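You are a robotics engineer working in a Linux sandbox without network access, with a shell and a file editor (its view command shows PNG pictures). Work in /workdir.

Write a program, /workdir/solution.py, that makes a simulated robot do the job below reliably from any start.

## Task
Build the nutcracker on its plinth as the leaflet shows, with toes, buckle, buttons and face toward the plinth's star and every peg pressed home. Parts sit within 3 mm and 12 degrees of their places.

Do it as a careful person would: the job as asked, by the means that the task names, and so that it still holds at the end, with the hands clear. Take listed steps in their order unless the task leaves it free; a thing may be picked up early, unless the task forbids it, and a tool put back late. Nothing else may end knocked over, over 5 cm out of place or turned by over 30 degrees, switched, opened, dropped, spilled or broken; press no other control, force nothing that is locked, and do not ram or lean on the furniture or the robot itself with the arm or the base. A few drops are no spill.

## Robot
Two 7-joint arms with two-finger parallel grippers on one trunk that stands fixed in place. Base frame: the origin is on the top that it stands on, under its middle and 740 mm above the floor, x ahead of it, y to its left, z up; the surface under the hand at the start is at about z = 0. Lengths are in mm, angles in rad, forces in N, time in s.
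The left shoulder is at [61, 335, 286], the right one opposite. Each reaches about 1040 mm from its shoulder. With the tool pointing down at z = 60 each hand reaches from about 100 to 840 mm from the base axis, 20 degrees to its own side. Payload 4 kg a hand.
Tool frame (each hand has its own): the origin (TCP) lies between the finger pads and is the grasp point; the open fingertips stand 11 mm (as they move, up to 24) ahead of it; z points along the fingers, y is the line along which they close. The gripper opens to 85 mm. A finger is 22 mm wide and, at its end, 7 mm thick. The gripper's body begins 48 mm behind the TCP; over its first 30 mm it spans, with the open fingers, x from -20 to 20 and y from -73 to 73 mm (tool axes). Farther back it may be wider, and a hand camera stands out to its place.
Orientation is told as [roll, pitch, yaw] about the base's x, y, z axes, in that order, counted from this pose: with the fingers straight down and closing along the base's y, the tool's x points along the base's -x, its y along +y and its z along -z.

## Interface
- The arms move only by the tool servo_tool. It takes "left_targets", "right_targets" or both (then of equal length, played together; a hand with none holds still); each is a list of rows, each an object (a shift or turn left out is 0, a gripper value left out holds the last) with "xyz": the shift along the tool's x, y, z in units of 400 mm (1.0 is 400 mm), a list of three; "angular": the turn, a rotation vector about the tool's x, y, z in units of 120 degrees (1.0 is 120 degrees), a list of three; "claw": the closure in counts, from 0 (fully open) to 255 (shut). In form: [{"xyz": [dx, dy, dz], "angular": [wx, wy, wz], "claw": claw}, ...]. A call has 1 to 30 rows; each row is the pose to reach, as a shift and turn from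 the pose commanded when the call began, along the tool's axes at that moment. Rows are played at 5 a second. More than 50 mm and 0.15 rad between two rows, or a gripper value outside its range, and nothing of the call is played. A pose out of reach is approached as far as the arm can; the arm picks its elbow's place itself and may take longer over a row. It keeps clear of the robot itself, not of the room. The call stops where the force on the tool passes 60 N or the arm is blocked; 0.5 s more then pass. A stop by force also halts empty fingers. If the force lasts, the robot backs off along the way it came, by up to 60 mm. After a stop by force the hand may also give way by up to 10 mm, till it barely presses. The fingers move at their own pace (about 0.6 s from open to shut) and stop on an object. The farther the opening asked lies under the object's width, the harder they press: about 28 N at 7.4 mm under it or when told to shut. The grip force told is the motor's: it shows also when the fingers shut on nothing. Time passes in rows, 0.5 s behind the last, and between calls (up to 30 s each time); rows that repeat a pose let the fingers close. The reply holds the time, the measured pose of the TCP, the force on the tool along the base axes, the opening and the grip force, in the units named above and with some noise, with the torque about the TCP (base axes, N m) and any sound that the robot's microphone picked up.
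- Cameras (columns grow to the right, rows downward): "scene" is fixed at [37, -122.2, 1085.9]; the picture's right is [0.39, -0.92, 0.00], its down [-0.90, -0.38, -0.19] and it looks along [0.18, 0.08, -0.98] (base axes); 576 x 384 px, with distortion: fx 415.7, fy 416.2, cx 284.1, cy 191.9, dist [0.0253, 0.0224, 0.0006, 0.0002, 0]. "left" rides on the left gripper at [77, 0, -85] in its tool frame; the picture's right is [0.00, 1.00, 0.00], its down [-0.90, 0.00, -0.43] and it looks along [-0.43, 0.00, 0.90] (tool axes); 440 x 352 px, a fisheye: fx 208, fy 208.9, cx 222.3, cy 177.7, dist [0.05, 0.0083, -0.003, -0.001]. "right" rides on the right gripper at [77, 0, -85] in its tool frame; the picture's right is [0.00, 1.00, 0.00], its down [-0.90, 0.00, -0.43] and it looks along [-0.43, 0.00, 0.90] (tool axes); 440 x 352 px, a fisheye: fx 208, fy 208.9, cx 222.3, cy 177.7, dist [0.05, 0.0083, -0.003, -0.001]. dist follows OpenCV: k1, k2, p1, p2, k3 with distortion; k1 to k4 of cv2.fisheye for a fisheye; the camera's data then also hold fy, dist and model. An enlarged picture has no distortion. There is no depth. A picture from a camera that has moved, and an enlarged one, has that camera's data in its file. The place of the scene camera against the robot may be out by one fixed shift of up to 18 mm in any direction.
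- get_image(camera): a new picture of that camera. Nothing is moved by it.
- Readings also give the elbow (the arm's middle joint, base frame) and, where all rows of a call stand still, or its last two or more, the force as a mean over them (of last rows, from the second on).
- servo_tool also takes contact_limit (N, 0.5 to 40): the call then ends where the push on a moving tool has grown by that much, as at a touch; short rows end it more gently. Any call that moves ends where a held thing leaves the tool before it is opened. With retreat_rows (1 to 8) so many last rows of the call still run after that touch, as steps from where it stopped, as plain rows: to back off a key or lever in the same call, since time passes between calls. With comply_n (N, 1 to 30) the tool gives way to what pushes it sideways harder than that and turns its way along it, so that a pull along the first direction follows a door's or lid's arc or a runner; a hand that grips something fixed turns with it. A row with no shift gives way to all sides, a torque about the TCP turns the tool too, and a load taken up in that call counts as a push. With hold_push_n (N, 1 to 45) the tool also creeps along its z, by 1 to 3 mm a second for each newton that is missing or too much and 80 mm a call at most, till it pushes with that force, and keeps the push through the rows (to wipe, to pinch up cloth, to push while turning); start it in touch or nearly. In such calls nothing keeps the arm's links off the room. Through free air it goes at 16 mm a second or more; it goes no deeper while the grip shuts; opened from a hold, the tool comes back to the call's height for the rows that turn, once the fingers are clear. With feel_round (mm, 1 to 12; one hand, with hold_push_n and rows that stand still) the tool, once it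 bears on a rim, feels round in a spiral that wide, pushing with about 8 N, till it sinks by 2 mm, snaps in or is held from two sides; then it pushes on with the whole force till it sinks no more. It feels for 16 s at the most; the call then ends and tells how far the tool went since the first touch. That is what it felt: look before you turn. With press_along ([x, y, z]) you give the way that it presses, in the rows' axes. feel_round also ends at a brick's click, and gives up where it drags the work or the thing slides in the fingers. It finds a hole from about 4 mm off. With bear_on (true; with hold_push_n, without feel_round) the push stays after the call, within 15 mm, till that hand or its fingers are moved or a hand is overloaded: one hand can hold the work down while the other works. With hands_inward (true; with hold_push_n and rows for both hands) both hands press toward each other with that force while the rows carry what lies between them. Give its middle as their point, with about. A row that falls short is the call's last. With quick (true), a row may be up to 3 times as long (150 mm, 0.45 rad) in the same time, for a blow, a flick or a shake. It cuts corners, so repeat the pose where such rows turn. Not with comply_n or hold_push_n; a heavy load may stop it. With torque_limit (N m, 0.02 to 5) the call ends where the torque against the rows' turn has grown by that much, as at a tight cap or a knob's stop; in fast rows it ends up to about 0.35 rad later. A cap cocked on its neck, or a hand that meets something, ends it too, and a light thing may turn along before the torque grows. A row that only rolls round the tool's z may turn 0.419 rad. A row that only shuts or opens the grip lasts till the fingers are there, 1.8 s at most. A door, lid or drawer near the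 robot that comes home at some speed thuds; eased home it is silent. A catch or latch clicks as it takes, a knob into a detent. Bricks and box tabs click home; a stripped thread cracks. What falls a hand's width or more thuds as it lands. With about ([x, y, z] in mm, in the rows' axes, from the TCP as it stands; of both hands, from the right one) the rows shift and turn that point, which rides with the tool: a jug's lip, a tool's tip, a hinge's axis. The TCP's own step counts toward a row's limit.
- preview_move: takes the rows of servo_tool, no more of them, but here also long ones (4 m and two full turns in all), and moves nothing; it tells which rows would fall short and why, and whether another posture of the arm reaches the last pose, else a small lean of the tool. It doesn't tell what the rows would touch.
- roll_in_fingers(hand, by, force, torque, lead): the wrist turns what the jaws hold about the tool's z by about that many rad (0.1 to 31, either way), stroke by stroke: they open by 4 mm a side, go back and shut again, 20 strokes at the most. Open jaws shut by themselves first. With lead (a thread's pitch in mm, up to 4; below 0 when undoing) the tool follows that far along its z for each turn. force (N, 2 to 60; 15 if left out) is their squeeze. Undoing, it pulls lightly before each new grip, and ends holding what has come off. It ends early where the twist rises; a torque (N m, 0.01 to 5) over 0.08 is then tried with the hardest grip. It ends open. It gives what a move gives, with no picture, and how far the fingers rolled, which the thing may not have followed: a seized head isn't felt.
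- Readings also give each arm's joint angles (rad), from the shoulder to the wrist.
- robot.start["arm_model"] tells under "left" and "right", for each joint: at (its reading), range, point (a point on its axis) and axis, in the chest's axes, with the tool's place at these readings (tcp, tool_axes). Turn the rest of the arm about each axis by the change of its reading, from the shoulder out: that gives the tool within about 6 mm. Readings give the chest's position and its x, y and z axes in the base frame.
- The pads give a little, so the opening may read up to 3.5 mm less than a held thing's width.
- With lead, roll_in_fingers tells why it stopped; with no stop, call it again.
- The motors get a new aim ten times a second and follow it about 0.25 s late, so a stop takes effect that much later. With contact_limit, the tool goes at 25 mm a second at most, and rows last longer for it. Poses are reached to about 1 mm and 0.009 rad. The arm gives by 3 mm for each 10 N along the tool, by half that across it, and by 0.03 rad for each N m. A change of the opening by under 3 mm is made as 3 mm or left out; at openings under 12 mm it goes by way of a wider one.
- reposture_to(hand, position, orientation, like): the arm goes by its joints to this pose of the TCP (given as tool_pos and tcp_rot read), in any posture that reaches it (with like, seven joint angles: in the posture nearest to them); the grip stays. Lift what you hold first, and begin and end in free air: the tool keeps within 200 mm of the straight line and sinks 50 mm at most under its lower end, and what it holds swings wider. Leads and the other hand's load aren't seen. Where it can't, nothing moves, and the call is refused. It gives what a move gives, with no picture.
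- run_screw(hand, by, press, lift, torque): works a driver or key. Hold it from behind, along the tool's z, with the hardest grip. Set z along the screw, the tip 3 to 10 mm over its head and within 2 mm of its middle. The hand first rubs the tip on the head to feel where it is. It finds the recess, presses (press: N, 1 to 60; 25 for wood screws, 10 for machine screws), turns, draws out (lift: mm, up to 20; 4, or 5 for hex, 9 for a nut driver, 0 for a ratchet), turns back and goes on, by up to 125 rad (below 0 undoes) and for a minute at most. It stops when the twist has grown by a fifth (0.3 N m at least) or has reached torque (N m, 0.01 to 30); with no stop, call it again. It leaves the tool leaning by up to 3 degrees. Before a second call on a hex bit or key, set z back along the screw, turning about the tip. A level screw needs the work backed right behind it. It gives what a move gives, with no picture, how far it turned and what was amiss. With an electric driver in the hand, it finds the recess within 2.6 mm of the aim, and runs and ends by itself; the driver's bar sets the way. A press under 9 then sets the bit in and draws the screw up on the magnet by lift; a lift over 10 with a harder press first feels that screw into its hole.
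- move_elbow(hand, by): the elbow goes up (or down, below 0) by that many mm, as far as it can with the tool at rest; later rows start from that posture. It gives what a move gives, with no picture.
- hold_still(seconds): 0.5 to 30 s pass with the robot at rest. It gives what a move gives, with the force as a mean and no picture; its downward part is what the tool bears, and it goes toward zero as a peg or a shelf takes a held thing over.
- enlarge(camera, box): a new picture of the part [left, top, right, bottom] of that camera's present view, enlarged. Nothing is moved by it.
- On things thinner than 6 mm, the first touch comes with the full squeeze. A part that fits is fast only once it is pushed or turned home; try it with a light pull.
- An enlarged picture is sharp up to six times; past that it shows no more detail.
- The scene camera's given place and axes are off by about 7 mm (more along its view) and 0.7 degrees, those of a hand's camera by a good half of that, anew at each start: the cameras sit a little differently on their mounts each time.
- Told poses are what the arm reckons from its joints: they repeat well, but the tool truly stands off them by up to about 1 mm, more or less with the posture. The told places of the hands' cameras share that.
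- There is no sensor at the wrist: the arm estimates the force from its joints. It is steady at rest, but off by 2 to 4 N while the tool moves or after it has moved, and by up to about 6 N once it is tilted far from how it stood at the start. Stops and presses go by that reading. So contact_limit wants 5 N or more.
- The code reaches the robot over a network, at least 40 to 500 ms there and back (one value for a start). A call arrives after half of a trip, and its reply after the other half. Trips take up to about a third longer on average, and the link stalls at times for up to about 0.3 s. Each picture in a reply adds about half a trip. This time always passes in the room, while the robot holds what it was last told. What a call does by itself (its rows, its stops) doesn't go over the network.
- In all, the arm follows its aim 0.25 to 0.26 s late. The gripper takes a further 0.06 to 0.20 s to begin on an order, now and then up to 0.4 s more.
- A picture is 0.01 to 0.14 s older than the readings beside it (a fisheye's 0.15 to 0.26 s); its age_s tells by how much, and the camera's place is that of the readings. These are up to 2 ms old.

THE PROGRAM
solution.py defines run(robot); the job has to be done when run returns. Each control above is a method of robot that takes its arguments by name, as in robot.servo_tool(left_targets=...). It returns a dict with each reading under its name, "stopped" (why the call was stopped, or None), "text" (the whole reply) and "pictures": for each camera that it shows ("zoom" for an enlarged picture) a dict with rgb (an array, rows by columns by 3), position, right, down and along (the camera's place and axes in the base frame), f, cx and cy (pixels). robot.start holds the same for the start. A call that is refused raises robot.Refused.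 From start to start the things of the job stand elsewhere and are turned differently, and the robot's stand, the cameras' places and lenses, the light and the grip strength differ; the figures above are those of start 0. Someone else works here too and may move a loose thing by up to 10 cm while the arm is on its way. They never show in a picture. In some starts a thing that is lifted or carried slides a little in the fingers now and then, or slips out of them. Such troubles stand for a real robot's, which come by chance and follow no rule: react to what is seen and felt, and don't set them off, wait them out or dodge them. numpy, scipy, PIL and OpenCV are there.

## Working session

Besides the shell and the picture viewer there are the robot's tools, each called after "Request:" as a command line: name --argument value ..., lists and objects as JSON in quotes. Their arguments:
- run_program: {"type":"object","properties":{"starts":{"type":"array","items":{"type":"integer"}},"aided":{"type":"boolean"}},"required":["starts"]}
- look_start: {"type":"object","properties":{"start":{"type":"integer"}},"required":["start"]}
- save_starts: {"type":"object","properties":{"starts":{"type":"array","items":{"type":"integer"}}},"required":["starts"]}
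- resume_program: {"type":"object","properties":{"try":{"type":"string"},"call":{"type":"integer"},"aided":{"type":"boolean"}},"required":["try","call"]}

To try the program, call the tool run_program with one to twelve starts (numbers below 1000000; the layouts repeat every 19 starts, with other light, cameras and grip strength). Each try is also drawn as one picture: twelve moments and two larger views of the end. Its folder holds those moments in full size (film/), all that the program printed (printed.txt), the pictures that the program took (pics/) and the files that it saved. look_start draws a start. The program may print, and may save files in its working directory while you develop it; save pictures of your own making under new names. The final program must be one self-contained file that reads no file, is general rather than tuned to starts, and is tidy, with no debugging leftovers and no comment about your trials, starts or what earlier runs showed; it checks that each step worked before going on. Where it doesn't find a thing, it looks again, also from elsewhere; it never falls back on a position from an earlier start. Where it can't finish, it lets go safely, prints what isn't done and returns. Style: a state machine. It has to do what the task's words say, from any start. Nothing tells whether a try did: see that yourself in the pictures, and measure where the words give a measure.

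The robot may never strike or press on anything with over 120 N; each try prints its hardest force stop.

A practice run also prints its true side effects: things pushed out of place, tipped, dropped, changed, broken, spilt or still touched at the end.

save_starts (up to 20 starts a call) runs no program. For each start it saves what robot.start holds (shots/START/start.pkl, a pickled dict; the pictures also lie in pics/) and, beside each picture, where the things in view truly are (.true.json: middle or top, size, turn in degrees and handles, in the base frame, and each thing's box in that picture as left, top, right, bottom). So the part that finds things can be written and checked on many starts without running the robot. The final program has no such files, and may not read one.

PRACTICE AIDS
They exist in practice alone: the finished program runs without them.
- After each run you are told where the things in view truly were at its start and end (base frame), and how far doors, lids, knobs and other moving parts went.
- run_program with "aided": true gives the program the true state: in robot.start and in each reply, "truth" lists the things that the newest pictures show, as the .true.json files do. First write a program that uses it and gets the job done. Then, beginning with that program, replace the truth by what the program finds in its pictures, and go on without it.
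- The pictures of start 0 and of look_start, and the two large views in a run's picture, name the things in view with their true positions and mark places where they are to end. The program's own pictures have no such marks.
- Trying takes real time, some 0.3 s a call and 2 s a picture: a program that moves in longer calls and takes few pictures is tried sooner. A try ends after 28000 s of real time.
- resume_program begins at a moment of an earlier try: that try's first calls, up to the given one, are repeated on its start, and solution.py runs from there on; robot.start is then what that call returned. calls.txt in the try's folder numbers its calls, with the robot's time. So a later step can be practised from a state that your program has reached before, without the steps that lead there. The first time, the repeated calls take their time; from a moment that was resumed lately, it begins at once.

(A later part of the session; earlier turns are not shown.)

View /workdir/v/a.png

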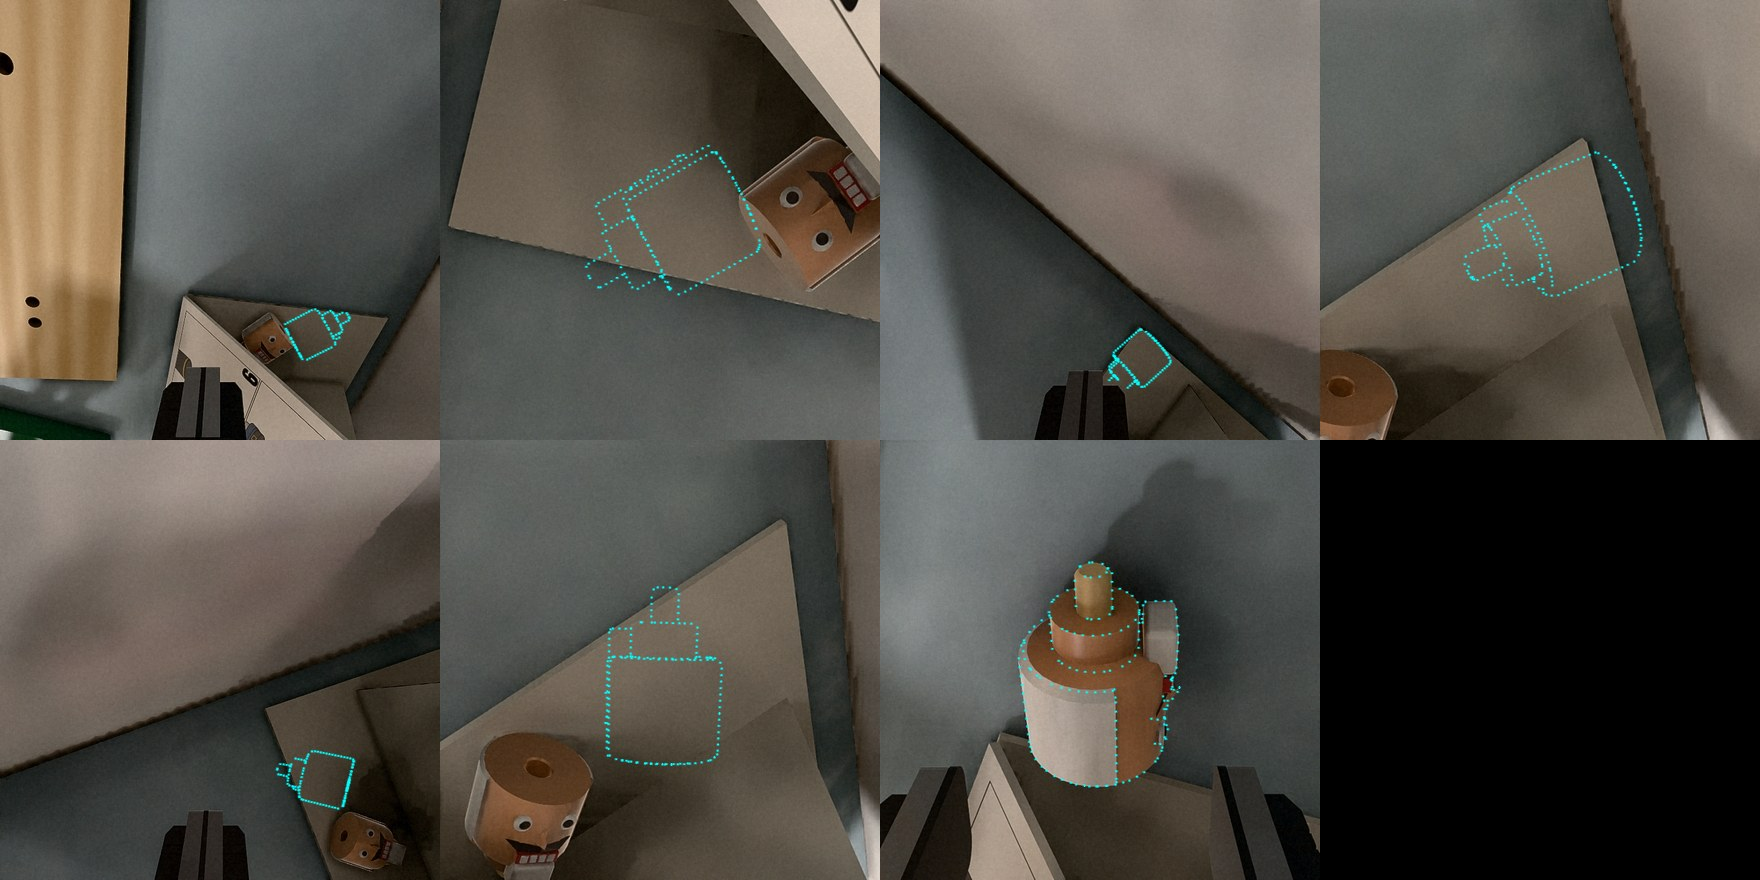

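```bash
cd /workdir/dev; sed -n 88,121p p1b_parts.py; cat p1_solid.py | sed -n 1,135p; cat dv.py; grep -n "leaflet\|LEAFLET" p*.py hooks.py | cut -c1-150
```

```text
                 [bulk((-135, 135), (-110, 110), (0, 15)), *(bulk(*spans) for spans in rack)])


def arm_bulks(side):
    return [bulk(np.multiply(side, (-7, 27)), (-9, 9), (0, 6)), bulk((-2.5, 2.5), (-5, 5), (-11.5, 0))]


PLINTH_HOLES = ((-13, 12), (13, 12), (44, -22), (-41, -15))
BODY_HOLES = ((-35, -60), (-95, -60), (-80, 50), (61, 50), (79, 50))
HEAD_HOLES = ((-90, -60), (-10, -60), (70, -60))
BODY_BOARD = board_shape(BODY_HOLES)
HEAD_BOARD = board_shape(HEAD_HOLES, (((-76, -14), (48, 72), (15, 73)), ((83, 107), (48, 72), (15, 45))))
LEAFLET = Shape([block("paper", (-210, 210), (0, 4), (0, 303))], [bulk((-218, 218), (-8, 165), (0, 311))])
LEAFLET_LEAN = turn_about("x", -29)
PLINTH = Shape(plinth_solids(), [bulk((-70, 70), (-50, 50), (0, 24), 7)])
LEG = Shape(leg_solids(), [barrel(11.2, (0, 62)), barrel(4, (-10, 72)), bulk((-8, 8), (-22, 0), (0, 10), 3)])
DRUM = Shape(drum_solids(), [barrel(15.2, (0, 26)), barrel(4, (-10, 0))])
WAIST = Shape(waist_solids(), [bulk((-31, 31), (-21, 21), (0, 26), 21)])
COAT = Shape(coat_solids(), [bulk((-31, 31), (-20.5, 20.5), (0, 48), 20), bulk((-13, 13), (-4, 4), (-10, 0), 4)])
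STRAIGHT_ARM = Shape(straight_arm_solids(), arm_bulks(1) + [barrel(8.4, (-54, 0), (18, 0))])
BENT_ARM = Shape(bent_arm_solids(), arm_bulks(-1) + [barrel(8.4, (-42, 0), (-18, 0)),
                                                     bulk((-27, -9), (-36, 0), (-43, -31), 9)])
HEAD = Shape(head_solids(), [barrel(18, (10, 40)), barrel(10, (0, 10)), barrel(4, (-10, 0)),
                             bulk((-7, 7), (-20, -10), (2, 31), 3)])
HAT = Shape(hat_solids(), [barrel(20.2, (0, 42)), barrel(4, (-10, 0))])
PLUME = Shape(plume_solids(), [barrel(7.6, (0, 20)), barrel(4, (-9, 27))])
STAFF = Shape(staff_solids(), [barrel(3.5, (-12, 148)), barrel(7, (148, 174))])
POLE = Shape([loft("hand", (0, 52), (105, 52), sides=12), block("hand", (-128, 82), (-30, 30), (80, 108)),
              Solid([(x - z / 5, y, 100 + z) for x, y in outline(26, at=(-10, 0), sides=8) for z in (0, 900)], "hand")],
             [barrel(54, (0, 105)), bulk((-128, 84), (-32, 32), (78, 110)), bulk((-110, 20), (-28, 28), (100, 400)),
              bulk((-300, -40), (-28, 28), (400, 1000))])
ARM_BASE = Shape([loft("hand", (0, 46), (40, 48), (345, 52), sides=16)],
                 [barrel(48, (0, 100)), barrel(55, (100, 200)), barrel(64, (200, 345)),
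                  bulk((-66, 0), (-36, 36), (0, 110), 10)])

# ---------------------------------------------------------------- shapes

PAINTS = ("table", "wood", "green", "red", "blue", "gold", "white", "black", "skin", "hole", "hand", "paper")
PAINT = {name: index for index, name in enumerate(PAINTS)}
NOTHING = len(PAINTS)


class Solid:
    """The convex hull of some points, in one paint."""

    def __init__(self, points, paint):
        points = np.unique(np.round(np.asarray(points, float), 6), axis=0)
        hull = ConvexHull(points)
        self.paint, self.volume = PAINT[paint], hull.volume
        self.corners = points[hull.vertices]
        self.triangles, self.triangle_normals = points[hull.simplices], hull.equations[:, :3]
        _, first = np.unique(np.round(hull.equations, 4) + 0.0, axis=0, return_index=True)
        self.planes = hull.equations[first]
        self.centre = (points.min(0) + points.max(0)) / 2
        self.radius = np.linalg.norm(points - self.centre, axis=1).max() + 1e-3
        face, corner = np.nonzero(hull.neighbors > np.arange(len(hull.simplices))[:, None])
        normals = hull.equations[np.stack([face, hull.neighbors[face, corner]], 1), :3]
        ends = points[hull.simplices[face[:, None], (corner[:, None] + [1, 2]) % 3]]
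        bent = np.sum(normals[:, 0] * normals[:, 1], 1) < 0.9999
        self.edges, self.edge_normals = ends[bent], normals[bent]


def outline(radius, half=(0, 0), at=(0, 0), sides=32):
    """A circle, or a rectangle of that half size grown by the radius."""
    angle = (np.arange(sides) + 0.5) * 2 * np.pi / sides
    way = np.stack([np.cos(angle), np.sin(angle)], 1)
    grow = 1 / np.cos(np.pi / sides) if any(half) else 1 + (np.pi / sides) ** 2 / 3
    return way * radius * grow + np.sign(way) * half + at


def loft(paint, *rings, half=(0, 0), at=(0, 0), sides=32):
    """A convex upright body through (height, radius) rings."""
    return Solid([(x, y, z) for z, r in rings for x, y in outline(r, half, at, sides)], paint)


def block(paint, xs, ys, zs, rounding=0.0):
    low, high = np.array([xs, ys, zs], float).T
    if not rounding:
        return Solid(list(itertools.product(xs, ys, zs)), paint)
    ways = unit([w for w in itertools.product((-1, -1e-6, 1e-6, 1), repeat=3) if max(np.abs(w)) == 1])
    return Solid(np.where(ways > 0, high - rounding, low + rounding) + np.round(ways, 4) * rounding, paint)


def stud(paint, at, radii):
    ways = unit([w for w in itertools.product((-1, 0, 1), repeat=3) if any(w)])
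    return Solid(np.add(at, ways * radii * 1.04), paint)


def peg(root, tip, radius=4.0, at=(0, 0)):
    return loft("wood", (root, radius), (tip + np.sign(root - tip) * 1.2, radius), (tip, radius - 0.9),
                at=at, sides=20)


def hole(z, radius=4.1, at=(0, 0)):
    return loft("hole", (z - 0.03, radius), (z + 0.03, radius), at=at, sides=20)


def bulk(xs, ys, zs, rounding=0.0):
    """A box with rounded upright edges, as far as keeping clear of a thing goes."""
    spans = np.array([xs, ys, zs], float)
    return spans.mean(1), np.ptp(spans, axis=1) / 2, rounding


def barrel(radius, zs, at=(0, 0)):
    return bulk((at[0] - radius, at[0] + radius), (at[1] - radius, at[1] + radius), zs, radius)


class Shape:
    """A rigid thing: solids for how it looks, bulks for the room that it takes."""

    def __init__(self, solids, bulks=None):
        self.solids = solids
        self.bulks = bulks or [bulk(*np.transpose([s.corners.min(0), s.corners.max(0)])) for s in solids]
        self.corners = np.concatenate([s.corners for s in solids])
        self.centre = (self.corners.min(0) + self.corners.max(0)) / 2
        self.radius = np.linalg.norm(self.corners - self.centre, axis=1).max()
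        self.edges = np.concatenate([s.edges for s in solids])
        self.edge_normals = np.concatenate([s.edge_normals for s in solids])
        self.sharp = np.sum(self.edge_normals[:, 0] * self.edge_normals[:, 1], 1) < 0.6
        self._skins = {}

    def joined(self, other, shift):
        """This shape with another one fixed to it."""
        return Shape(self.solids + [Solid(s.corners + shift, PAINTS[s.paint]) for s in other.solids],
                     self.bulks + [(centre + shift, half, rounding) for centre, half, rounding in other.bulks])

    def cast(self, origin, rays):
        """Distance, paint and normal of what unit rays from one origin meet first."""
        depth, paint = np.full(len(rays), np.inf), np.full(len(rays), NOTHING)
        normal = np.zeros((len(rays), 3))
        for solid in self.solids:
            to = solid.centre - origin
            near = np.nonzero(to @ to - (rays @ to) ** 2 < solid.radius ** 2)[0]
            if not len(near):
                continue
            slope = rays[near] @ solid.planes[:, :3].T
            reach = -(solid.planes[:, :3] @ origin + solid.planes[:, 3]) / np.where(slope == 0, 1e-12, slope)
            entries = np.where(slope < 0, reach, -np.inf)
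            face = entries.argmax(1)
            entry = entries[np.arange(len(near)), face]
            hit = (entry > 0) & (entry < np.where(slope >= 0, reach, np.inf).min(1)) & (entry < depth[near])
            near = near[hit]
            depth[near], paint[near], normal[near] = entry[hit], solid.paint, solid.planes[face[hit], :3]
        return depth, paint, normal

    def distance(self, points):
        """About how far points lie outside (below 0: inside)."""
        return np.min([(points @ s.planes[:, :3].T + s.planes[:, 3]).max(-1) for s in self.solids], 0)

    def skin(self, count):
        """About so many points spread over the outside: places, normals, paints and the area of each."""
        if count not in self._skins:
            random = np.random.default_rng(0)
            triangles = np.concatenate([s.triangles for s in self.solids])
            normals = np.concatenate([s.triangle_normals for s in self.solids])
            paints = np.concatenate([[s.paint] * len(s.triangles) for s in self.solids])
            areas = np.linalg.norm(np.cross(*np.moveaxis(triangles[:, 1:] - triangles[:, :1], 1, 0)), axis=1) / 2
            drawn = count * 8
            pick = np.searchsorted(np.cumsum(areas), (np.arange(drawn) + 0.5) / drawn * areas.sum())
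            points = np.einsum("nk,nkd->nd", random.dirichlet((1, 1, 1), drawn), triangles[pick])
            outer = np.nonzero(self.distance(points + normals[pick] * 0.02) > 0)[0]
            chosen, gaps = [], np.full(len(outer), np.inf)
            for _ in range(count):
                chosen.append(outer[gaps.argmax()])
                gaps = np.minimum(gaps, np.sum((points[outer] - points[chosen[-1]]) ** 2, 1))
            self._skins[count] = (points[chosen], normals[pick[chosen]], paints[pick[chosen]],
                                  areas.sum() * len(outer) / drawn / count)
        return self._skins[count]

import pickle,time,os,glob,sys
_D=os.path.dirname(os.path.abspath(__file__))
for _f in sorted(glob.glob(_D+'/p[0-9]*.py'))+[_D+'/truth_help.py']: exec(compile(open(_f).read(),_f,'exec'))
from PIL import Image,ImageDraw
np.set_printoptions(precision=2,suppress=True,linewidth=170)
def overlay(view,bodies,scale=1,others=[]):
    im=cv2.resize(view.rgb,None,fx=scale,fy=scale,interpolation=cv2.INTER_CUBIC)
    for b in bodies:
        P=visible_edges(view,b,[o for o in bodies if o is not b]+others,1.0)[0]
        for u in (view.project(carry(b.pose,P))+.5)*scale-.5: cv2.circle(im,(int(u[0]*16),int(u[1]*16)),10,(0,255,255),-1,cv2.LINE_AA,4)
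    return im
def sheet(ims,out='/workdir/v/a.png',cols=4,size=440,labels=None):
    rows=(len(ims)+cols-1)//cols; M=Image.new('RGB',(size*cols,size*rows))
    for k,a in enumerate(ims):
        im=Image.fromarray(a); s=size/max(im.size)
        if s!=1: im=im.resize((int(im.width*s),int(im.height*s)),Image.LANCZOS)
        ImageDraw.Draw(im).text((3,3),str(labels[k] if labels else k),fill=(255,0,255)); M.paste(im,((k%cols)*size,(k//cols)*size))
    M.save(out)
class FakeLink:
    def __init__(s,start): s.robot=type('R',(),dict(start=start))(); s.readings=dict(start)
def load(n):
    """data of exp3 -> (views with .tag/.tool, truth)"""
    D=pickle.load(open(glob.glob(f'{_D}/../runs/01[0-9]_start{n}/shots2.pkl')[-1],'rb'))
    link=FakeLink(pickle.load(open(f'{_D}/../shots/{n%19}/start.pkl','rb'))); A={h:Arm(link,h) for h in HANDS}; V=[]
    for s in D['shots']:
        link.readings.update(s['read']); v=View(s,s['tool']@CAMERA_MOUNT,A['left'].bodies()+A['right'].bodies()); v.tag,v.tool,v.hand=s['tag'],s['tool'],s['hand']; V.append(v)
    return V,D['truth']
def arms_of(n):
    link=FakeLink(pickle.load(open(f'{_D}/../shots/{n%19}/start.pkl','rb'))); A=[Arm(link,h) for h in HANDS]; A[0].other,A[1].other=A[1],A[0]; return A
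def err(body,T):
    ts=[t for t in T if TRUE[t['name']] is body.shape]; t=min(ts,key=lambda t:np.linalg.norm(body.centre-t['centre']))
    R=body.pose[:3,:3]; yaw=np.degrees(np.arctan2(R[1,0],R[0,0]))
    return f"d={body.centre-t['centre']} tilt {np.degrees(np.arccos(R[2,2])):.0f}/{t['tilt']} yaw {yaw:.0f}/{t['yaw']:.0f}"
def _body(b):
    if isinstance(b[0],str): return Body(globals()[b[0]],b[1])
    return Body(Shape([Solid(c,PAINTS[p]) for c,p in b[1]],b[0]),b[2])
def dump(run,n):
    d=pickle.load(open(f'/workdir/runs/{run}/d{n:03d}.pkl','rb'))
    d['scene']=[_body(b) for b in d['scene']]; d['figure']=_body(d['figure']); V=[]
    part=[p for p in list_parts() if p.name==d['part']][0]; d['part']=part
    for v in d['views']:
        V.append(View(v,v['pose'],[_body(b) for b in v['hiders']]).develop(d['scene']+[d['figure'],Body(part.shape,d['pose'])],d['cast']))
    d['views']=V; return d
def _new(c): return c.__new__(c)
def state(path):
    """a pickled job of a run"""
    class U(pickle.Unpickler):
        def persistent_load(s,i): return None if i in('robot','none') else globals()[i]
    job=U(open(glob.glob('/workdir/runs/'+path)[0],'rb')).load()
    job.planner.__dict__.setdefault('tried',[]); job.planner.__dict__.setdefault('laid',[])
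    for v in job.views:
        if v: v.smooth=cv2.GaussianBlur(v.rgb.astype(np.float32),(0,0),0.8); v.develop(job.room.scene(),job.room.usual_cast)
    return job
def truth(n):
    import json; d=json.load(open(f'/workdir/shots/{n%19}/pics/000_scene.true.json')); return d if isinstance(d,list) else d['things']
p1b_parts.py:100:LEAFLET = Shape([block("paper", (-210, 210), (0, 4), (0, 303))], [bulk((-218, 218), (-8, 165), (0, 311))])
p1b_parts.py:101:LEAFLET_LEAN = turn_about("x", -29)
p4_arm.py:5:TALL_HEIGHT = 275.0     # a hand on its way stays over the leaflet and the figure till those are found,
p5_room.py:18:    """The parts in the leaflet's order. The legs share their seats."""
p5_room.py:53:        self.parts, self.figure, self.leaflet, self.boards = list_parts(), None, None, []
p5_room.py:67:        things = [self.table, *self.posts, self.leaflet, *self.boards, self.figure,
p5_room.py:166:        if not self.leaflet:
p5_room.py:167:            pose = self.find_large(views, LEAFLET, 40, turn_about("z", np.arange(-150, -29, 15)) @ LEAFLET_LEAN, 0.2)
p5_room.py:169:                leaflet = Body(LEAFLET, pose)
p5_room.py:170:                fit([copy.copy(view) for view in views], [leaflet], [(15, 15, 2, 0.5, 0.5, 4)], self.scene(),
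p5_room.py:172:                self.leaflet = leaflet
p5_room.py:208:        places = places[clearance([self.leaflet, *self.walls, *self.posts], places[:, None] + UP * 10, 0) > 10 * (not closely)]
p7_job.py:238:        """Looks over the whole table and finds the plinth, the boards and the leaflet."""
p7_job.py:258:        if not room.leaflet or len(room.boards) < 2:
p7_job.py:259:            raise FigureLost("the boards and the leaflet were not all found")
```

```bash
cd /workdir/dev; cat p6_plan.py
```

```text
# ---------------------------------------------------------------- grasps

WIDE_SPARE, NARROW_SPARE = 13.0, 9.0    # how much wider than a part the hand opens
RAKE_LENGTH = 22.0                      # how far a part is drawn out of a narrow place
PASSING_HEIGHT = 170.0                  # where one hand gives a part to the other
PASSING_BACK = 50.0                     # how far the hands keep back from it before and after
PEG_WIDTH = 8.0                         # a part pinched by its peg alone is apt to spring away
GRASP = np.dtype([("tool", float, (4, 4)), ("width", float), ("back", float), ("cost", float), ("aside", float),
                  ("family", int), ("rough", bool)])


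def pad_holds(points, normals, trim, step):
    """Where the pads can hold a skin that is given in the tool's axes, with its small trimmings apart:
    the TCP's place, the width between the pads, how poor a hold it is, and the middle of the touch."""
    x, y, z = np.float32(points[np.abs(normals[:, 1]) > 0.4].T)
    slant_x, facing, slant_z = normals[np.abs(normals[:, 1]) > 0.4].T
    across, tip = (np.float32(a.reshape(-1, 1)) for a in np.meshgrid(
        np.arange(x.min() // 3 - 2, x.max() / 3 + 3) * 3, np.arange(z.min() + 4, z.max() + 24, step)))
    inside = np.minimum(11 - np.abs(x - across), 18.75 - np.abs(z - tip + 18.75))
    some = (inside > 1).sum(1) > 8
    across, tip, inside = across[some], tip[some], inside[some]
    trimmed = (np.abs(trim[:, 0] - across) < 12) & (np.abs(trim[:, 2] - tip + 18.75) < 20)
    sides, costs = [], 0
    for side in (1, -1):
        face = np.where(inside > -1.5, side * y, -99).max(1)
        touch = np.float32((inside > 0.8) & (side * y > face[:, None] - 0.6) & (side * facing > 0.93))
        count, *sums = (touch @ np.c_[np.ones(len(x)), x, z, x * x + z * z, slant_x, slant_z]).T
        middle = np.transpose(sums[:2]) / (count[:, None] + 1e-9)
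        spread = np.sqrt(np.maximum(sums[2] / (count + 1e-9) - np.sum(middle ** 2, 1), 0.01))
        proud = np.where(trimmed, side * trim[:, 1], -99).max(1, initial=-99) - face
        shallow = np.maximum(4 - np.sum(touch * inside, 1) / (count + 1e-9), 0)
        slope = np.maximum(np.hypot(*sums[3:]) / (count + 1e-9) - 0.06, 0)
        costs = costs + np.where(count > 2, 3.5 / (spread + 0.7) + 0.25 * np.maximum(proud - 1, 0) + 0.25 * shallow
                                 + (slope / 0.035) ** 2, np.inf)
        sides.append((face, middle, spread))
    (front, front_middle, front_spread), (rear, rear_middle, rear_spread) = sides
    costs[np.linalg.norm(front_middle - rear_middle, axis=1) > 1 + 0.4 * np.minimum(front_spread, rear_spread)] = np.inf
    costs += np.linalg.norm(front_middle - np.c_[across, tip - 16], axis=1) / 40
    widths = np.clip(front + rear, 0, 85)
    middles = np.c_[front_middle[:, 0], (front - rear) / 2, front_middle[:, 1]]
    return np.c_[across, middles[:, 1], tip[:, 0] - fingertip(widths)], widths, costs, middles


@functools.lru_cache(None)
def pad_skin(shape):
    """Points and normals of a shape without its trimmings, and the trimmings' corners."""
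    large = [solid for solid in shape.solids if solid.volume > 300 or solid.paint == PAINT["wood"]]
    trim = [solid.corners for solid in shape.solids if solid not in large]
    return *Shape(large).skin(1500)[:2], np.concatenate(trim + [np.zeros((0, 3))])


@functools.lru_cache(None)
def grasps_across(shape, way):
    """Tool poses in a shape's frame at which the hand holds it, closing level at this angle to its y axis."""
    (points, normals, trim), found = pad_skin(shape), []
    for tilt in range(-135, 136, 15):
        rot = turn_about("z", way) @ turn_about("y", tilt) @ FINGERS_DOWN
        places, widths, costs, middles = pad_holds(points @ rot, normals @ rot, trim @ rot, min(2.5, shape.radius / 15))
        costs += (np.linalg.norm((middles @ rot.T)[:, :2], axis=1) / 20) ** 2
        fine = (costs < 5) & (widths < 85 - WIDE_SPARE) & ((widths > PEG_WIDTH + 1) | (shape is STAFF))
        if fine.any():
            grasps = np.zeros(fine.sum(), GRASP)
            grasps["tool"], grasps["width"] = pose_of(places[fine] @ rot.T, rot), widths[fine]
            x, _, z = (points @ rot).T
            nearest = np.where(np.abs(x - places[fine, :1]) < 16, z, np.inf).min(1)
            grasps["back"] = places[fine, 2] + fingertip(widths[fine]) + 12 - nearest
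            grasps["cost"], grasps["family"] = costs[fine], tilt
            behind = balls_for(widths[fine])[:, hand_balls(0)[:, 3] > 7]
            found.append(grasps[gaps_at([Body(shape, np.eye(4))], grasps["tool"], behind) > 1])
    return np.concatenate(found + [np.zeros(0, GRASP)])


def grasps_for(part, rot):
    """The grasps on a part in this rotation at which the fingers close about level."""
    ways = np.arange(0, 180, 30 if part.symmetric else 15)
    if abs(rot[2, 2]) < 0.95:
        level = round(np.degrees(np.arctan2(rot[2, 1], rot[2, 0]))) % 180
        ways = np.unique(np.append(level + np.array([-20, 0, 20]), [] if part.symmetric else [0, 90]))
    found = []
    for way, flip in itertools.product(ways[np.abs((rot @ turn_about("z", ways))[:, 2, 1]) < 0.6], (0, 180)):
        grasps = grasps_across(part.shape, 0 if part.symmetric else way).copy()
        grasps["tool"] = (pose_of(rot=turn_about("z", way * part.symmetric)) @ grasps["tool"]
                          @ pose_of(rot=turn_about("z", flip)))
        grasps["family"] += 1000 * len(found) + 500
        camera_aside = np.linalg.norm((grasps["tool"] @ CAMERA_MOUNT)[:, :2, 3], axis=1)
        grasps["cost"] += np.maximum(50 - camera_aside, 0) / 40
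        found.append(grasps[leaning(pose_of(rot=rot) @ grasps["tool"]) < 1.5])
    return np.concatenate(found)


def rough_grasps(body, raking=False):
    """Grasps from above at any yaw, round whatever of a lying part comes between the pads, best where that
    does not widen toward their rims. For raking, the hand is wider and its first finger close behind the part."""
    points, found = carry(body.pose, body.shape.skin(700)[0]), []
    middle, radius = np.append(points[:, :2].mean(0), points[:, 2].min() + 3), body.shape.radius
    for yaw, lean in itertools.product(range(0, 360, 15), (0, -20, 20, -40, 40, -60, 60)):
        rot = turn_about("z", yaw) @ turn_about("y", lean) @ FINGERS_DOWN
        x, y, z = ((points - middle) @ rot).T
        for across in np.arange(-radius - 8, radius + 8, 3) if raking else np.arange(-4, 5) * radius / 8:
            tip = (11 * abs(rot[2, 0]) - across * rot[2, 0]) / rot[2, 2]
            inside = np.minimum(11 - np.abs(x - across), tip - z)
            near, covered = y[inside > -1.5], y[inside > 2]
            if len(covered) > (8 if raking else 30):
                width = min(np.ptp(near) + 12 * raking, 85)
                place = middle + rot @ (across, near.min() + width / 2 + 2.5 * raking, tip - fingertip(width))
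                taper = (covered.min() - near.min()) / 3 if raking else np.ptp(near) - np.ptp(covered)
                cost = 2 + abs(across) / radius * (2 if raking else 8) + width / 15 + 2 * taper
                found.append((inverse(body.pose) @ pose_of(place, rot), width, tip + 12 - z.min(), cost, 0, -len(found), True))
    return np.array(found, GRASP)


def grasp_held(arm):
    """The grasp in which an arm holds its load, as a list of one."""
    x, _, z = carry(arm.grip, pad_skin(arm.load)[0]).T
    back = fingertip(arm.width) + 12 - z[np.abs(x) < 16].min(initial=0)
    return np.array([(inverse(arm.grip), arm.held_width, back, 0, 0, 0, False)], GRASP)


def leaning(tools):
    """What it costs to work with the fingers so far from straight down."""
    return (degrees_between(tools[..., :3, 2], -UP) / 70) ** 2


def close_costs(obstacles, poses, grasps, spare, rise=0.0, lenience=0.0):
    """What the tightness costs at these grasps on parts at these poses: shut, rising, opened and backing off."""
    tools = poses @ grasps["tool"]
    gaps = np.where(leaning(tools) < 2.5, FAR, 0.0)
    stops = [(0, 0, up) for up in np.arange(0, rise + 1, 14)] + [(spare, share, 0) for share in (0, 0.35, 0.7, 1)]
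    for wider, share, up in stops:
        k = np.nonzero(gaps > 1.5)[0]
        if len(k):
            there = shifted(backed(tools[k], grasps["back"][k] * share), UP * up)
            gaps[k] = np.minimum(gaps[k], gaps_at(obstacles, there, balls_for(grasps["width"][k] + wider)) + lenience)
    return tightness(gaps) + leaning(tools)


def tip_costs(obstacles, poses, grasps, spare):
    """The same, quickly, from the fingertips' corners alone."""
    tools, corners = poses @ grasps["tool"], np.ones((len(grasps), 4, 4))
    corners[..., 0], corners[..., 3] = (-10.5, -10.5, 10.5, 10.5), 0.6
    corners[..., 1] = (grasps["width"][:, None] + spare + 13) / 2 * (-1, 1, -1, 1)
    corners[..., 2] = fingertip(grasps["width"][:, None]) - 0.5
    return tightness(gaps_at(obstacles, tools, corners)) + leaning(tools)


def best_of_families(costs, families, count):
    """The numbers of the cheapest member of each family, for so many families."""
    order = np.argsort(costs)[:np.isfinite(costs).sum()]
    return order[np.sort(np.unique(families[order], return_index=True)[1])][:count]


Way = collections.namedtuple("Way", "inner loaded empty joints cost")


def ways_to(arm, obstacles, shape, poses, grasps, spare, leads=0.0, lenience=0.0):
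    """The arm's ways to grasps on parts at these poses: the tool's pose there and where it is
    in free air with the part and without it, the postures at all three, and the cost."""
    inner = poses @ grasps["tool"]
    loaded, loaded_gaps = arm.climb(obstacles, shifted(inner, leads),
                                    balls_for(grasps["width"], shape, inverse(grasps["tool"])))
    empty, empty_gaps = arm.climb(obstacles, backed(inner, grasps["back"] + 10), balls_for(grasps["width"] + spare))
    joints, costs = arm.postures(obstacles, inner, loaded, empty)
    costs += np.maximum(-inner[:, 1, 3] * arm.mirror[1], 0) / 150
    return Way(inner, loaded, empty, joints, costs + tightness(np.minimum(loaded_gaps, empty_gaps) + lenience) / 3)


def laid(shape, rot):
    """The pose in which a shape, so turned, touches the ground with its centre over the origin."""
    return pose_of(-rot @ shape.centre * (1, 1, 0) - UP * (shape.corners @ rot[2]).min(), rot)


def toppling_to(shape, rot):
    """Poses on the ground, rolled about the shape's axis, from which it falls into this rotation."""
    rolls = [[laid(shape, rot @ turn_about("z", way * roll)) for roll in (0, 15, 30, 45, 55)] for way in (-1, 1)]
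    return [poses[3] for poses in rolls if np.diff(carry(np.array(poses), shape.skin(200)[0].mean(0))[:, 2]).min() > 0.5]


Goal = collections.namedtuple("Goal", "pose lead cost seat next_grasp", defaults=(None, None))
Plan = collections.namedtuple("Plan", "cost arm grasp spare goal pick place")


def cheapest(plans):
    return min(filter(None, plans), key=lambda plan: plan.cost, default=None)


class Planner:
    """Chooses the hand, the grasp and the goal for a part, the idle arm taken to be parked."""

    def __init__(self, room):
        self.room, self.random, self.rests = room, np.random.default_rng(2), []
        self.tried, self.laid = [], []      # the grasps by which the part was taken, the sides up that it was laid with

    def staleness(self, arm, tools):
        """What it costs to take the part about as it has been tried before."""
        return sum(6.0 * ((np.linalg.norm(tools[:, :3, 3] - tool[:3, 3], axis=1) < 20)
                          & (np.abs(np.sum(tools[:, :3, 1:3] * tool[:3, 1:3], 1)).min(1) > 0.95))
                   for user, tool in self.tried if user is arm)

    def hopeful(self, costs, count):
        """The numbers of so many cheap candidates, with some chance for dearer ones."""
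        return np.argsort(costs + self.random.random(len(costs)) * 2.5)[:min(count, np.isfinite(costs).sum())]

    def takeable(self, part, pose, obstacles, spare, count):
        """Grasps for which there is room on a part at a pose, and their costs.
        Where room is short, the hand may stand to one side of a part that lies."""
        grasps = grasps_for(part, pose[:3, :3])
        if spare < WIDE_SPARE and abs(pose[2, 2]) < 0.95:
            grasps = np.tile(grasps, 3)
            grasps["aside"] = np.repeat((0, -4, 4), len(grasps) // 3)
            grasps["tool"] = shifted(grasps["tool"], grasps["tool"][:, :3, 1] * grasps["aside"][:, None])
            grasps["cost"] += np.abs(grasps["aside"]) / 4
        grasps = grasps[self.hopeful(grasps["cost"] + tip_costs(obstacles, pose, grasps, spare), count)]
        costs = grasps["cost"] + close_costs(obstacles, pose, grasps, spare)
        return grasps[np.isfinite(costs)], costs[np.isfinite(costs)]

    def seats(self, part):
        """The goals on the figure. A leg leaves to its lying fellow the seat whose outer side that one shows."""
        figure = self.room.figure.pose
        shown = sum(other.body.pose[2, 0] for other in self.room.parts
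                    if other is not part and other.seats is part.seats and other.body)
        return [Goal(figure @ pose_of(seat, turn_about("z", spin)), figure[:3, :3] @ part.leads[0],
                     3.0 * (shown * seat[0] > 6), seat)
                for seat in part.seats for spin in (range(0, 360, 15) if part.symmetric else [0])]

    def free_spots(self, part, count):
        """Level places apart from each other, with room to lay a part down and take it again."""
        room, obstacles = self.room, self.room.obstacles([part.body, self.room.table])
        spots = grid_over((170, 520), (-540, 540), 15).reshape(-1, 3)
        spots[:, 2] = room.top_under(spots)
        rim = spots[:, None] + ways_up(np.arange(0, 360, 30), [0])[0] * (min(part.shape.radius, 45) + 18)
        things = [body for body in obstacles if body not in room.boards]
        merits = (clearance(obstacles, rim + UP * (FAR + 10), 0) + np.minimum(clearance(things, spots[:, None], 0), FAR)
                  + np.minimum(clearance(things, rim, 0), 25) * 3 - 10 * np.ptp(room.top_under(rim), axis=1)
                  - np.linalg.norm(np.abs(spots) - (350, 170, 0), axis=1) / 10 + self.random.random(len(spots)) * 8)
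        chosen = []
        while len(chosen) < count and merits.max() > 60:
            chosen.append(spots[merits.argmax()])
            merits[np.linalg.norm(spots - chosen[-1], axis=1) < 90] = 0
        return chosen

    def onward(self, part, arm, poses, grasps):
        """What it costs an arm to reach the seat at these poses, holding the part by these grasps."""
        around = self.room.obstacles([part.body]) + arm.other.bodies(arm.other.parked[1])
        return ways_to(arm, around, part.shape, poses, grasps, NARROW_SPARE, self.seats(part)[0].lead).cost

    def resting_places(self, part, arms):
        """Poses to lay a part down in so that it can be taken for its seat from where it comes to rest."""
        room, seats, goals = self.room, self.seats(part)[::4 if part.symmetric else 1], []
        obstacles, spots = room.obstacles([part.body]), self.free_spots(part, 5)
        turns = [rot for rot in [part.body.pose[:3, :3], *np.split(resting_turns(part.shape), 18)[0]]
                 if abs(rot[2, 2]) < 0.45 or (part.shape is WAIST and rot[2, 2] > 0.99)]
        for rot in turns[:2 if part.symmetric else None]:
            lying = laid(part.shape, rot)
            grasps, costs = self.takeable(part, shifted(lying, (300, 0, 0)), [room.table], WIDE_SPARE, 600)
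            onward = np.array([costs + close_costs(obstacles, seat.pose, grasps, NARROW_SPARE, seat.lead[2])
                               for seat in seats]).ravel()
            families = np.tile(grasps["family"], len(seats))
            k, g = np.divmod(best_of_families(onward, families, 12), max(len(grasps), 1))
            if not len(g):
                continue
            seated = np.array([seat.pose for seat in seats])[k]
            onward = onward[k * len(grasps) + g] + [self.onward(part, arm, seated, grasps[g]) for arm in arms]
            releases = [(pose, 2 + 2 * (pose is not lying) + 3 * sum(up @ pose[2, :3] > 0.95 for up in self.laid))
                        for pose in (lying, *toppling_to(part.shape, rot))]
            for spot in spots:
                places = pose_of(spot, turn_about("z", np.arange(0, 360, 30)))
                tools = (places[:, None] @ lying @ grasps["tool"][g]).reshape(-1, 4, 4)
                taking = np.array([arm.postures(obstacles, tools)[1] for arm in arms]) + tightness(
                    gaps_at(obstacles, tools, hand_balls(50)[hand_balls(50)[:, 3] > 7]) - 5)
                costs = (onward[:, None] + taking.reshape(len(arms), len(places), -1)).min((0, 2))
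                goals += [Goal(place @ pose, UP * 12, cost + extra)
                          for pose, extra in releases for place, cost in zip(places, costs) if np.isfinite(cost)]
        return goals

    def choose(self, part, arm, goals, grasps, costs, spare=None):
        """The cheapest plan for an arm to bring a part to a goal by one of these grasps, or None.
        Without a spare opening, the part is in the hand already."""
        costs = costs + (self.staleness(arm, part.body.pose @ grasps["tool"]) if spare else 0)
        grasps, costs = grasps[np.isfinite(costs)], costs[np.isfinite(costs)]
        if not len(grasps) or not goals:
            return None
        obstacles, lenience = self.room.obstacles([part.body]), 0.0 if spare else 2.0
        around, pick = obstacles + arm.other.bodies(arm.other.parked[1]), None
        poses, leads, extras = (np.array(column) for column in list(zip(*goals))[:3])

        def picks(chosen):
            return ways_to(arm, around, part.shape, part.body.pose, grasps[chosen], spare)

        hopes = costs
        if spare:
            firsts = best_of_families(costs, grasps["family"], len(grasps))
            by_family = dict(zip(grasps["family"][firsts], np.minimum(picks(firsts).cost, 10)))
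            hopes = costs + [by_family[family] for family in grasps["family"]]
        g, k = (index.ravel() for index in np.indices((len(grasps), len(goals))))
        tilts = np.einsum("kd,gd->gk", poses[:, 2, :3], grasps["tool"][:, :3, 2]).ravel()
        pairs = self.hopeful(hopes[g] + extras[k] + 1.5 * tilts + 20 * np.maximum(tilts - 0.3, 0), 9000)
        g, k = g[pairs], k[pairs]
        hopes = hopes[g] + extras[k] + arm.chain.reach_costs(poses[k] @ grasps["tool"][g])
        pairs = self.hopeful(hopes, 4000)
        g, k = g[pairs], k[pairs]
        close = close_costs(obstacles, poses[k], grasps[g], NARROW_SPARE, leads[0, 2], lenience)
        pairs = best_of_families(hopes[pairs] + close, grasps["family"][g] * len(goals) + k, 200)
        if not len(pairs):
            return None
        g, k = g[pairs], k[pairs]
        place = ways_to(arm, around, part.shape, poses[k], grasps[g], NARROW_SPARE, leads[k], lenience)
        costs = costs[g] + extras[k] + close[pairs] + place.cost
        if spare:
            taken, index = np.unique(g, return_inverse=True)
            pick = Way(*(column[index] for column in picks(taken)))
            costs += pick.cost + (WIDE_SPARE - spare) / 5
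        n = costs.argmin()
        pick, place = (way and Way(*(column[n] for column in way)) for way in (pick, place))
        return Plan(costs[n], arm, grasps[g[n]], spare, goals[k[n]], pick, place) if np.isfinite(costs[n]) else None

    def best_to(self, part, arms, goals, enough):
        """The cheapest plan to bring a part to a goal; the hand opens narrowly unless a wide one is cheap enough."""
        holding, plan = [arm for arm in arms if arm.load], None
        if holding:
            return self.choose(part, holding[0], goals, grasp_held(holding[0]), np.zeros(1))
        for spare in WIDE_SPARE, NARROW_SPARE:
            if not plan or plan.cost >= enough:
                grasps, costs = self.takeable(part, part.body.pose, self.room.obstacles([part.body]), spare, 4000)
                plan = cheapest([plan] + [self.choose(part, arm, goals, grasps, costs, spare) for arm in arms])
        return plan

    def plan(self, part, arms):
        """Straight to the seat if that is easy, else by way of laying the part down or passing it on, or None."""
        plan, self.rests = self.best_to(part, arms, self.seats(part), 8), self.rests if part.held else []
        if not plan or plan.cost >= 10:
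            self.rests = self.rests or self.resting_places(part, arms)
            plan = cheapest([plan, self.best_to(part, arms, self.rests, 14)])
        if not plan or plan.cost >= 20:
            self.rests = []
            plan = cheapest([plan] + [self.passing(part, arm) for arm in arms if not arm.other.load])
        return plan

    def passing(self, part, giver):
        """A plan for an arm to hold a part out to the other, which can take it straight to its seat, or None."""
        taker, seat, obstacles = giver.other, self.seats(part)[0].pose, self.room.obstacles([part.body])
        firsts, costs = ((grasp_held(giver), np.zeros(1)) if part.held
                         else self.takeable(part, part.body.pose, obstacles, WIDE_SPARE, 800))
        seconds, onward = self.takeable(part, seat, obstacles, NARROW_SPARE, 800)
        spots, some, plans = self.free_spots(part, 4), self.hopeful(onward / 2, 100), []
        if not (len(firsts) and len(some) and spots):
            return None
        seconds, onward = seconds[some], onward[some] + self.onward(part, taker, seat, seconds[some])
        balls = balls_for(firsts["width"] + NARROW_SPARE)
        gaps = np.array([gaps_at([Body(hand_shape(round(grasp["width"] + WIDE_SPARE)), grasp["tool"])],
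                                 firsts["tool"], balls) for grasp in seconds])
        pairs = costs + onward[:, None] + tightness(gaps - 3)
        for s, f in zip(*np.divmod(self.hopeful(pairs.ravel(), 5), len(firsts))):
            poses = pose_of(self.random.choice(spots, 600) + UP * PASSING_HEIGHT,
                            Rotation.from_quat(self.random.normal(size=(600, 4))).as_matrix())
            given, taken = poses @ firsts["tool"][f], poses @ seconds["tool"][s]
            extras = (8 + onward[s] + taker.postures(obstacles, taken)[1] + leaning(taken)
                      + 2 * (taken - given)[:, 1, 2] * taker.mirror[1])
            goals = [Goal(poses[k], UP, extras[k], next_grasp=seconds[s]) for k in self.hopeful(extras, 150)]
            plans.append(self.choose(part, giver, goals, firsts[[f]], costs[[f]], None if part.held else WIDE_SPARE))
        return cheapest(plans)

    def taking_over(self, part, taker, grasp):
        """A plan for an arm to put its hand round a part that the other holds out, or None."""
        grasps, way_in = np.array([grasp]), (part.body.pose @ grasp["tool"])[:3, 2]
        grasps["back"] += PASSING_BACK
        way = ways_to(taker, self.room.obstacles() + taker.other.bodies(), part.shape, part.body.pose, grasps,
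                      WIDE_SPARE, -way_in * (grasps["back"] + PASSING_BACK))
        pick = Way(*(column[0] for column in way))
        return Plan(pick.cost, taker, grasp, WIDE_SPARE, None, pick, None) if np.isfinite(pick.cost) else None

    def taking(self, part, arms, grasps, costs):
        """The cheapest plan that only puts a hand round the part, or None."""
        here = [Goal(part.body.pose, UP, 0.0)]
        return cheapest([self.choose(part, arm, here, grasps, costs, NARROW_SPARE) for arm in arms])

    def roughly(self, body, raking):
        """Rough grasps for which there is room, and their costs."""
        grasps = rough_grasps(body, raking)
        grasps = grasps[grasps["width"] < 85 - NARROW_SPARE]
        costs = grasps["cost"] + close_costs(self.room.obstacles([body]), body.pose, grasps, NARROW_SPARE)
        return grasps[np.isfinite(costs)], costs[np.isfinite(costs)]

    def freeing(self, part, arms):
        """A plan to take a part anyhow, so as to put it where there is more room, or None."""
        proper = self.takeable(part, part.body.pose, self.room.obstacles([part.body]), NARROW_SPARE, 4000)
        return self.taking(part, arms, *map(np.concatenate, zip(proper, self.roughly(part.body, False))))

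    def raking(self, part, arms):
        """A plan to rake a part toward more room, along the tool's y axis, or None."""
        body, obstacles = part.body, self.room.obstacles([part.body])
        grasps, costs = self.roughly(body, True)
        if not len(grasps):
            return None
        raked = shifted(body.pose, RAKE_LENGTH * (body.pose @ grasps["tool"])[:, :3, 1])
        points = carry(raked, body.shape.skin(40)[0])
        rims = [thing for thing in obstacles
                if carry(thing.pose, thing.shape.corners)[:, 2].max() > points[..., 2].min() + 5]
        cramped = np.maximum(35 - clearance(rims, points[:, :, None], 0), 0).mean(1) / 1.5
        return self.taking(part, arms, grasps, costs + cramped + close_costs(obstacles, raked, grasps, NARROW_SPARE))

    def putting_away(self, part, arm):
        """A plan to lower what a hand holds onto any free spot, as it lay or else with the fingers down, or None."""
        balls, spots, goals = arm.balls(), self.free_spots(part, 8), []
        for cost, rot in ((0.0, (part.body.pose @ inverse(arm.grip))[:3, :3]), (4.0, FINGERS_DOWN)):
            height = 3 - (balls[:, :3] @ rot[2] - balls[:, 3]).min()
            goals += [Goal(pose_of(spot + UP * height, spin @ rot) @ arm.grip, UP, cost)
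                      for spot in spots for spin in turn_about("z", np.arange(0, 360, 30))]
        return self.choose(part, arm, goals, grasp_held(arm), np.zeros(1))

    def pressing(self, part, arm, opening):
        """The cost of putting an arm's fingertips on a part's crown, the tool's pose there,
        that in free air above, and the postures at both."""
        leans = [0] if part.crown_peg else [0, -15, 15]
        turns = (turn_about("z", np.arange(0, 360, 15))[:, None] @ turn_about("y", leans) @ FINGERS_DOWN).reshape(-1, 3, 3)
        tips = turns @ (0, 3.5 if part.shape in (PLUME, STAFF) else 0, fingertip(part.crown_peg))
        inner = pose_of(carry(part.body.pose, part.crown) - tips, turns)
        obstacles, balls = self.room.obstacles([part.body]), balls_for(np.full(len(inner), opening))
        around = obstacles + arm.other.bodies(arm.other.parked[1])
        outer, gaps = arm.climb(around + [part.body], shifted(inner, UP * 15), balls)
        joints, costs = arm.postures(around, inner, outer)
        costs += (tightness(np.minimum(gaps, gaps_at(obstacles, shifted(inner, -UP * 6), balls) + 3))
                  + 60 * leaning(inner) + 0.15 * np.abs(joints[:, 1] - arm.joints).sum(1)
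                  + part.crown_peg * (turns[:, :, 1] @ self.room.figure.pose[:3, 0]) ** 2)
        best = costs.argmin()
        return costs[best], inner[best], outer[best], joints[best]
```

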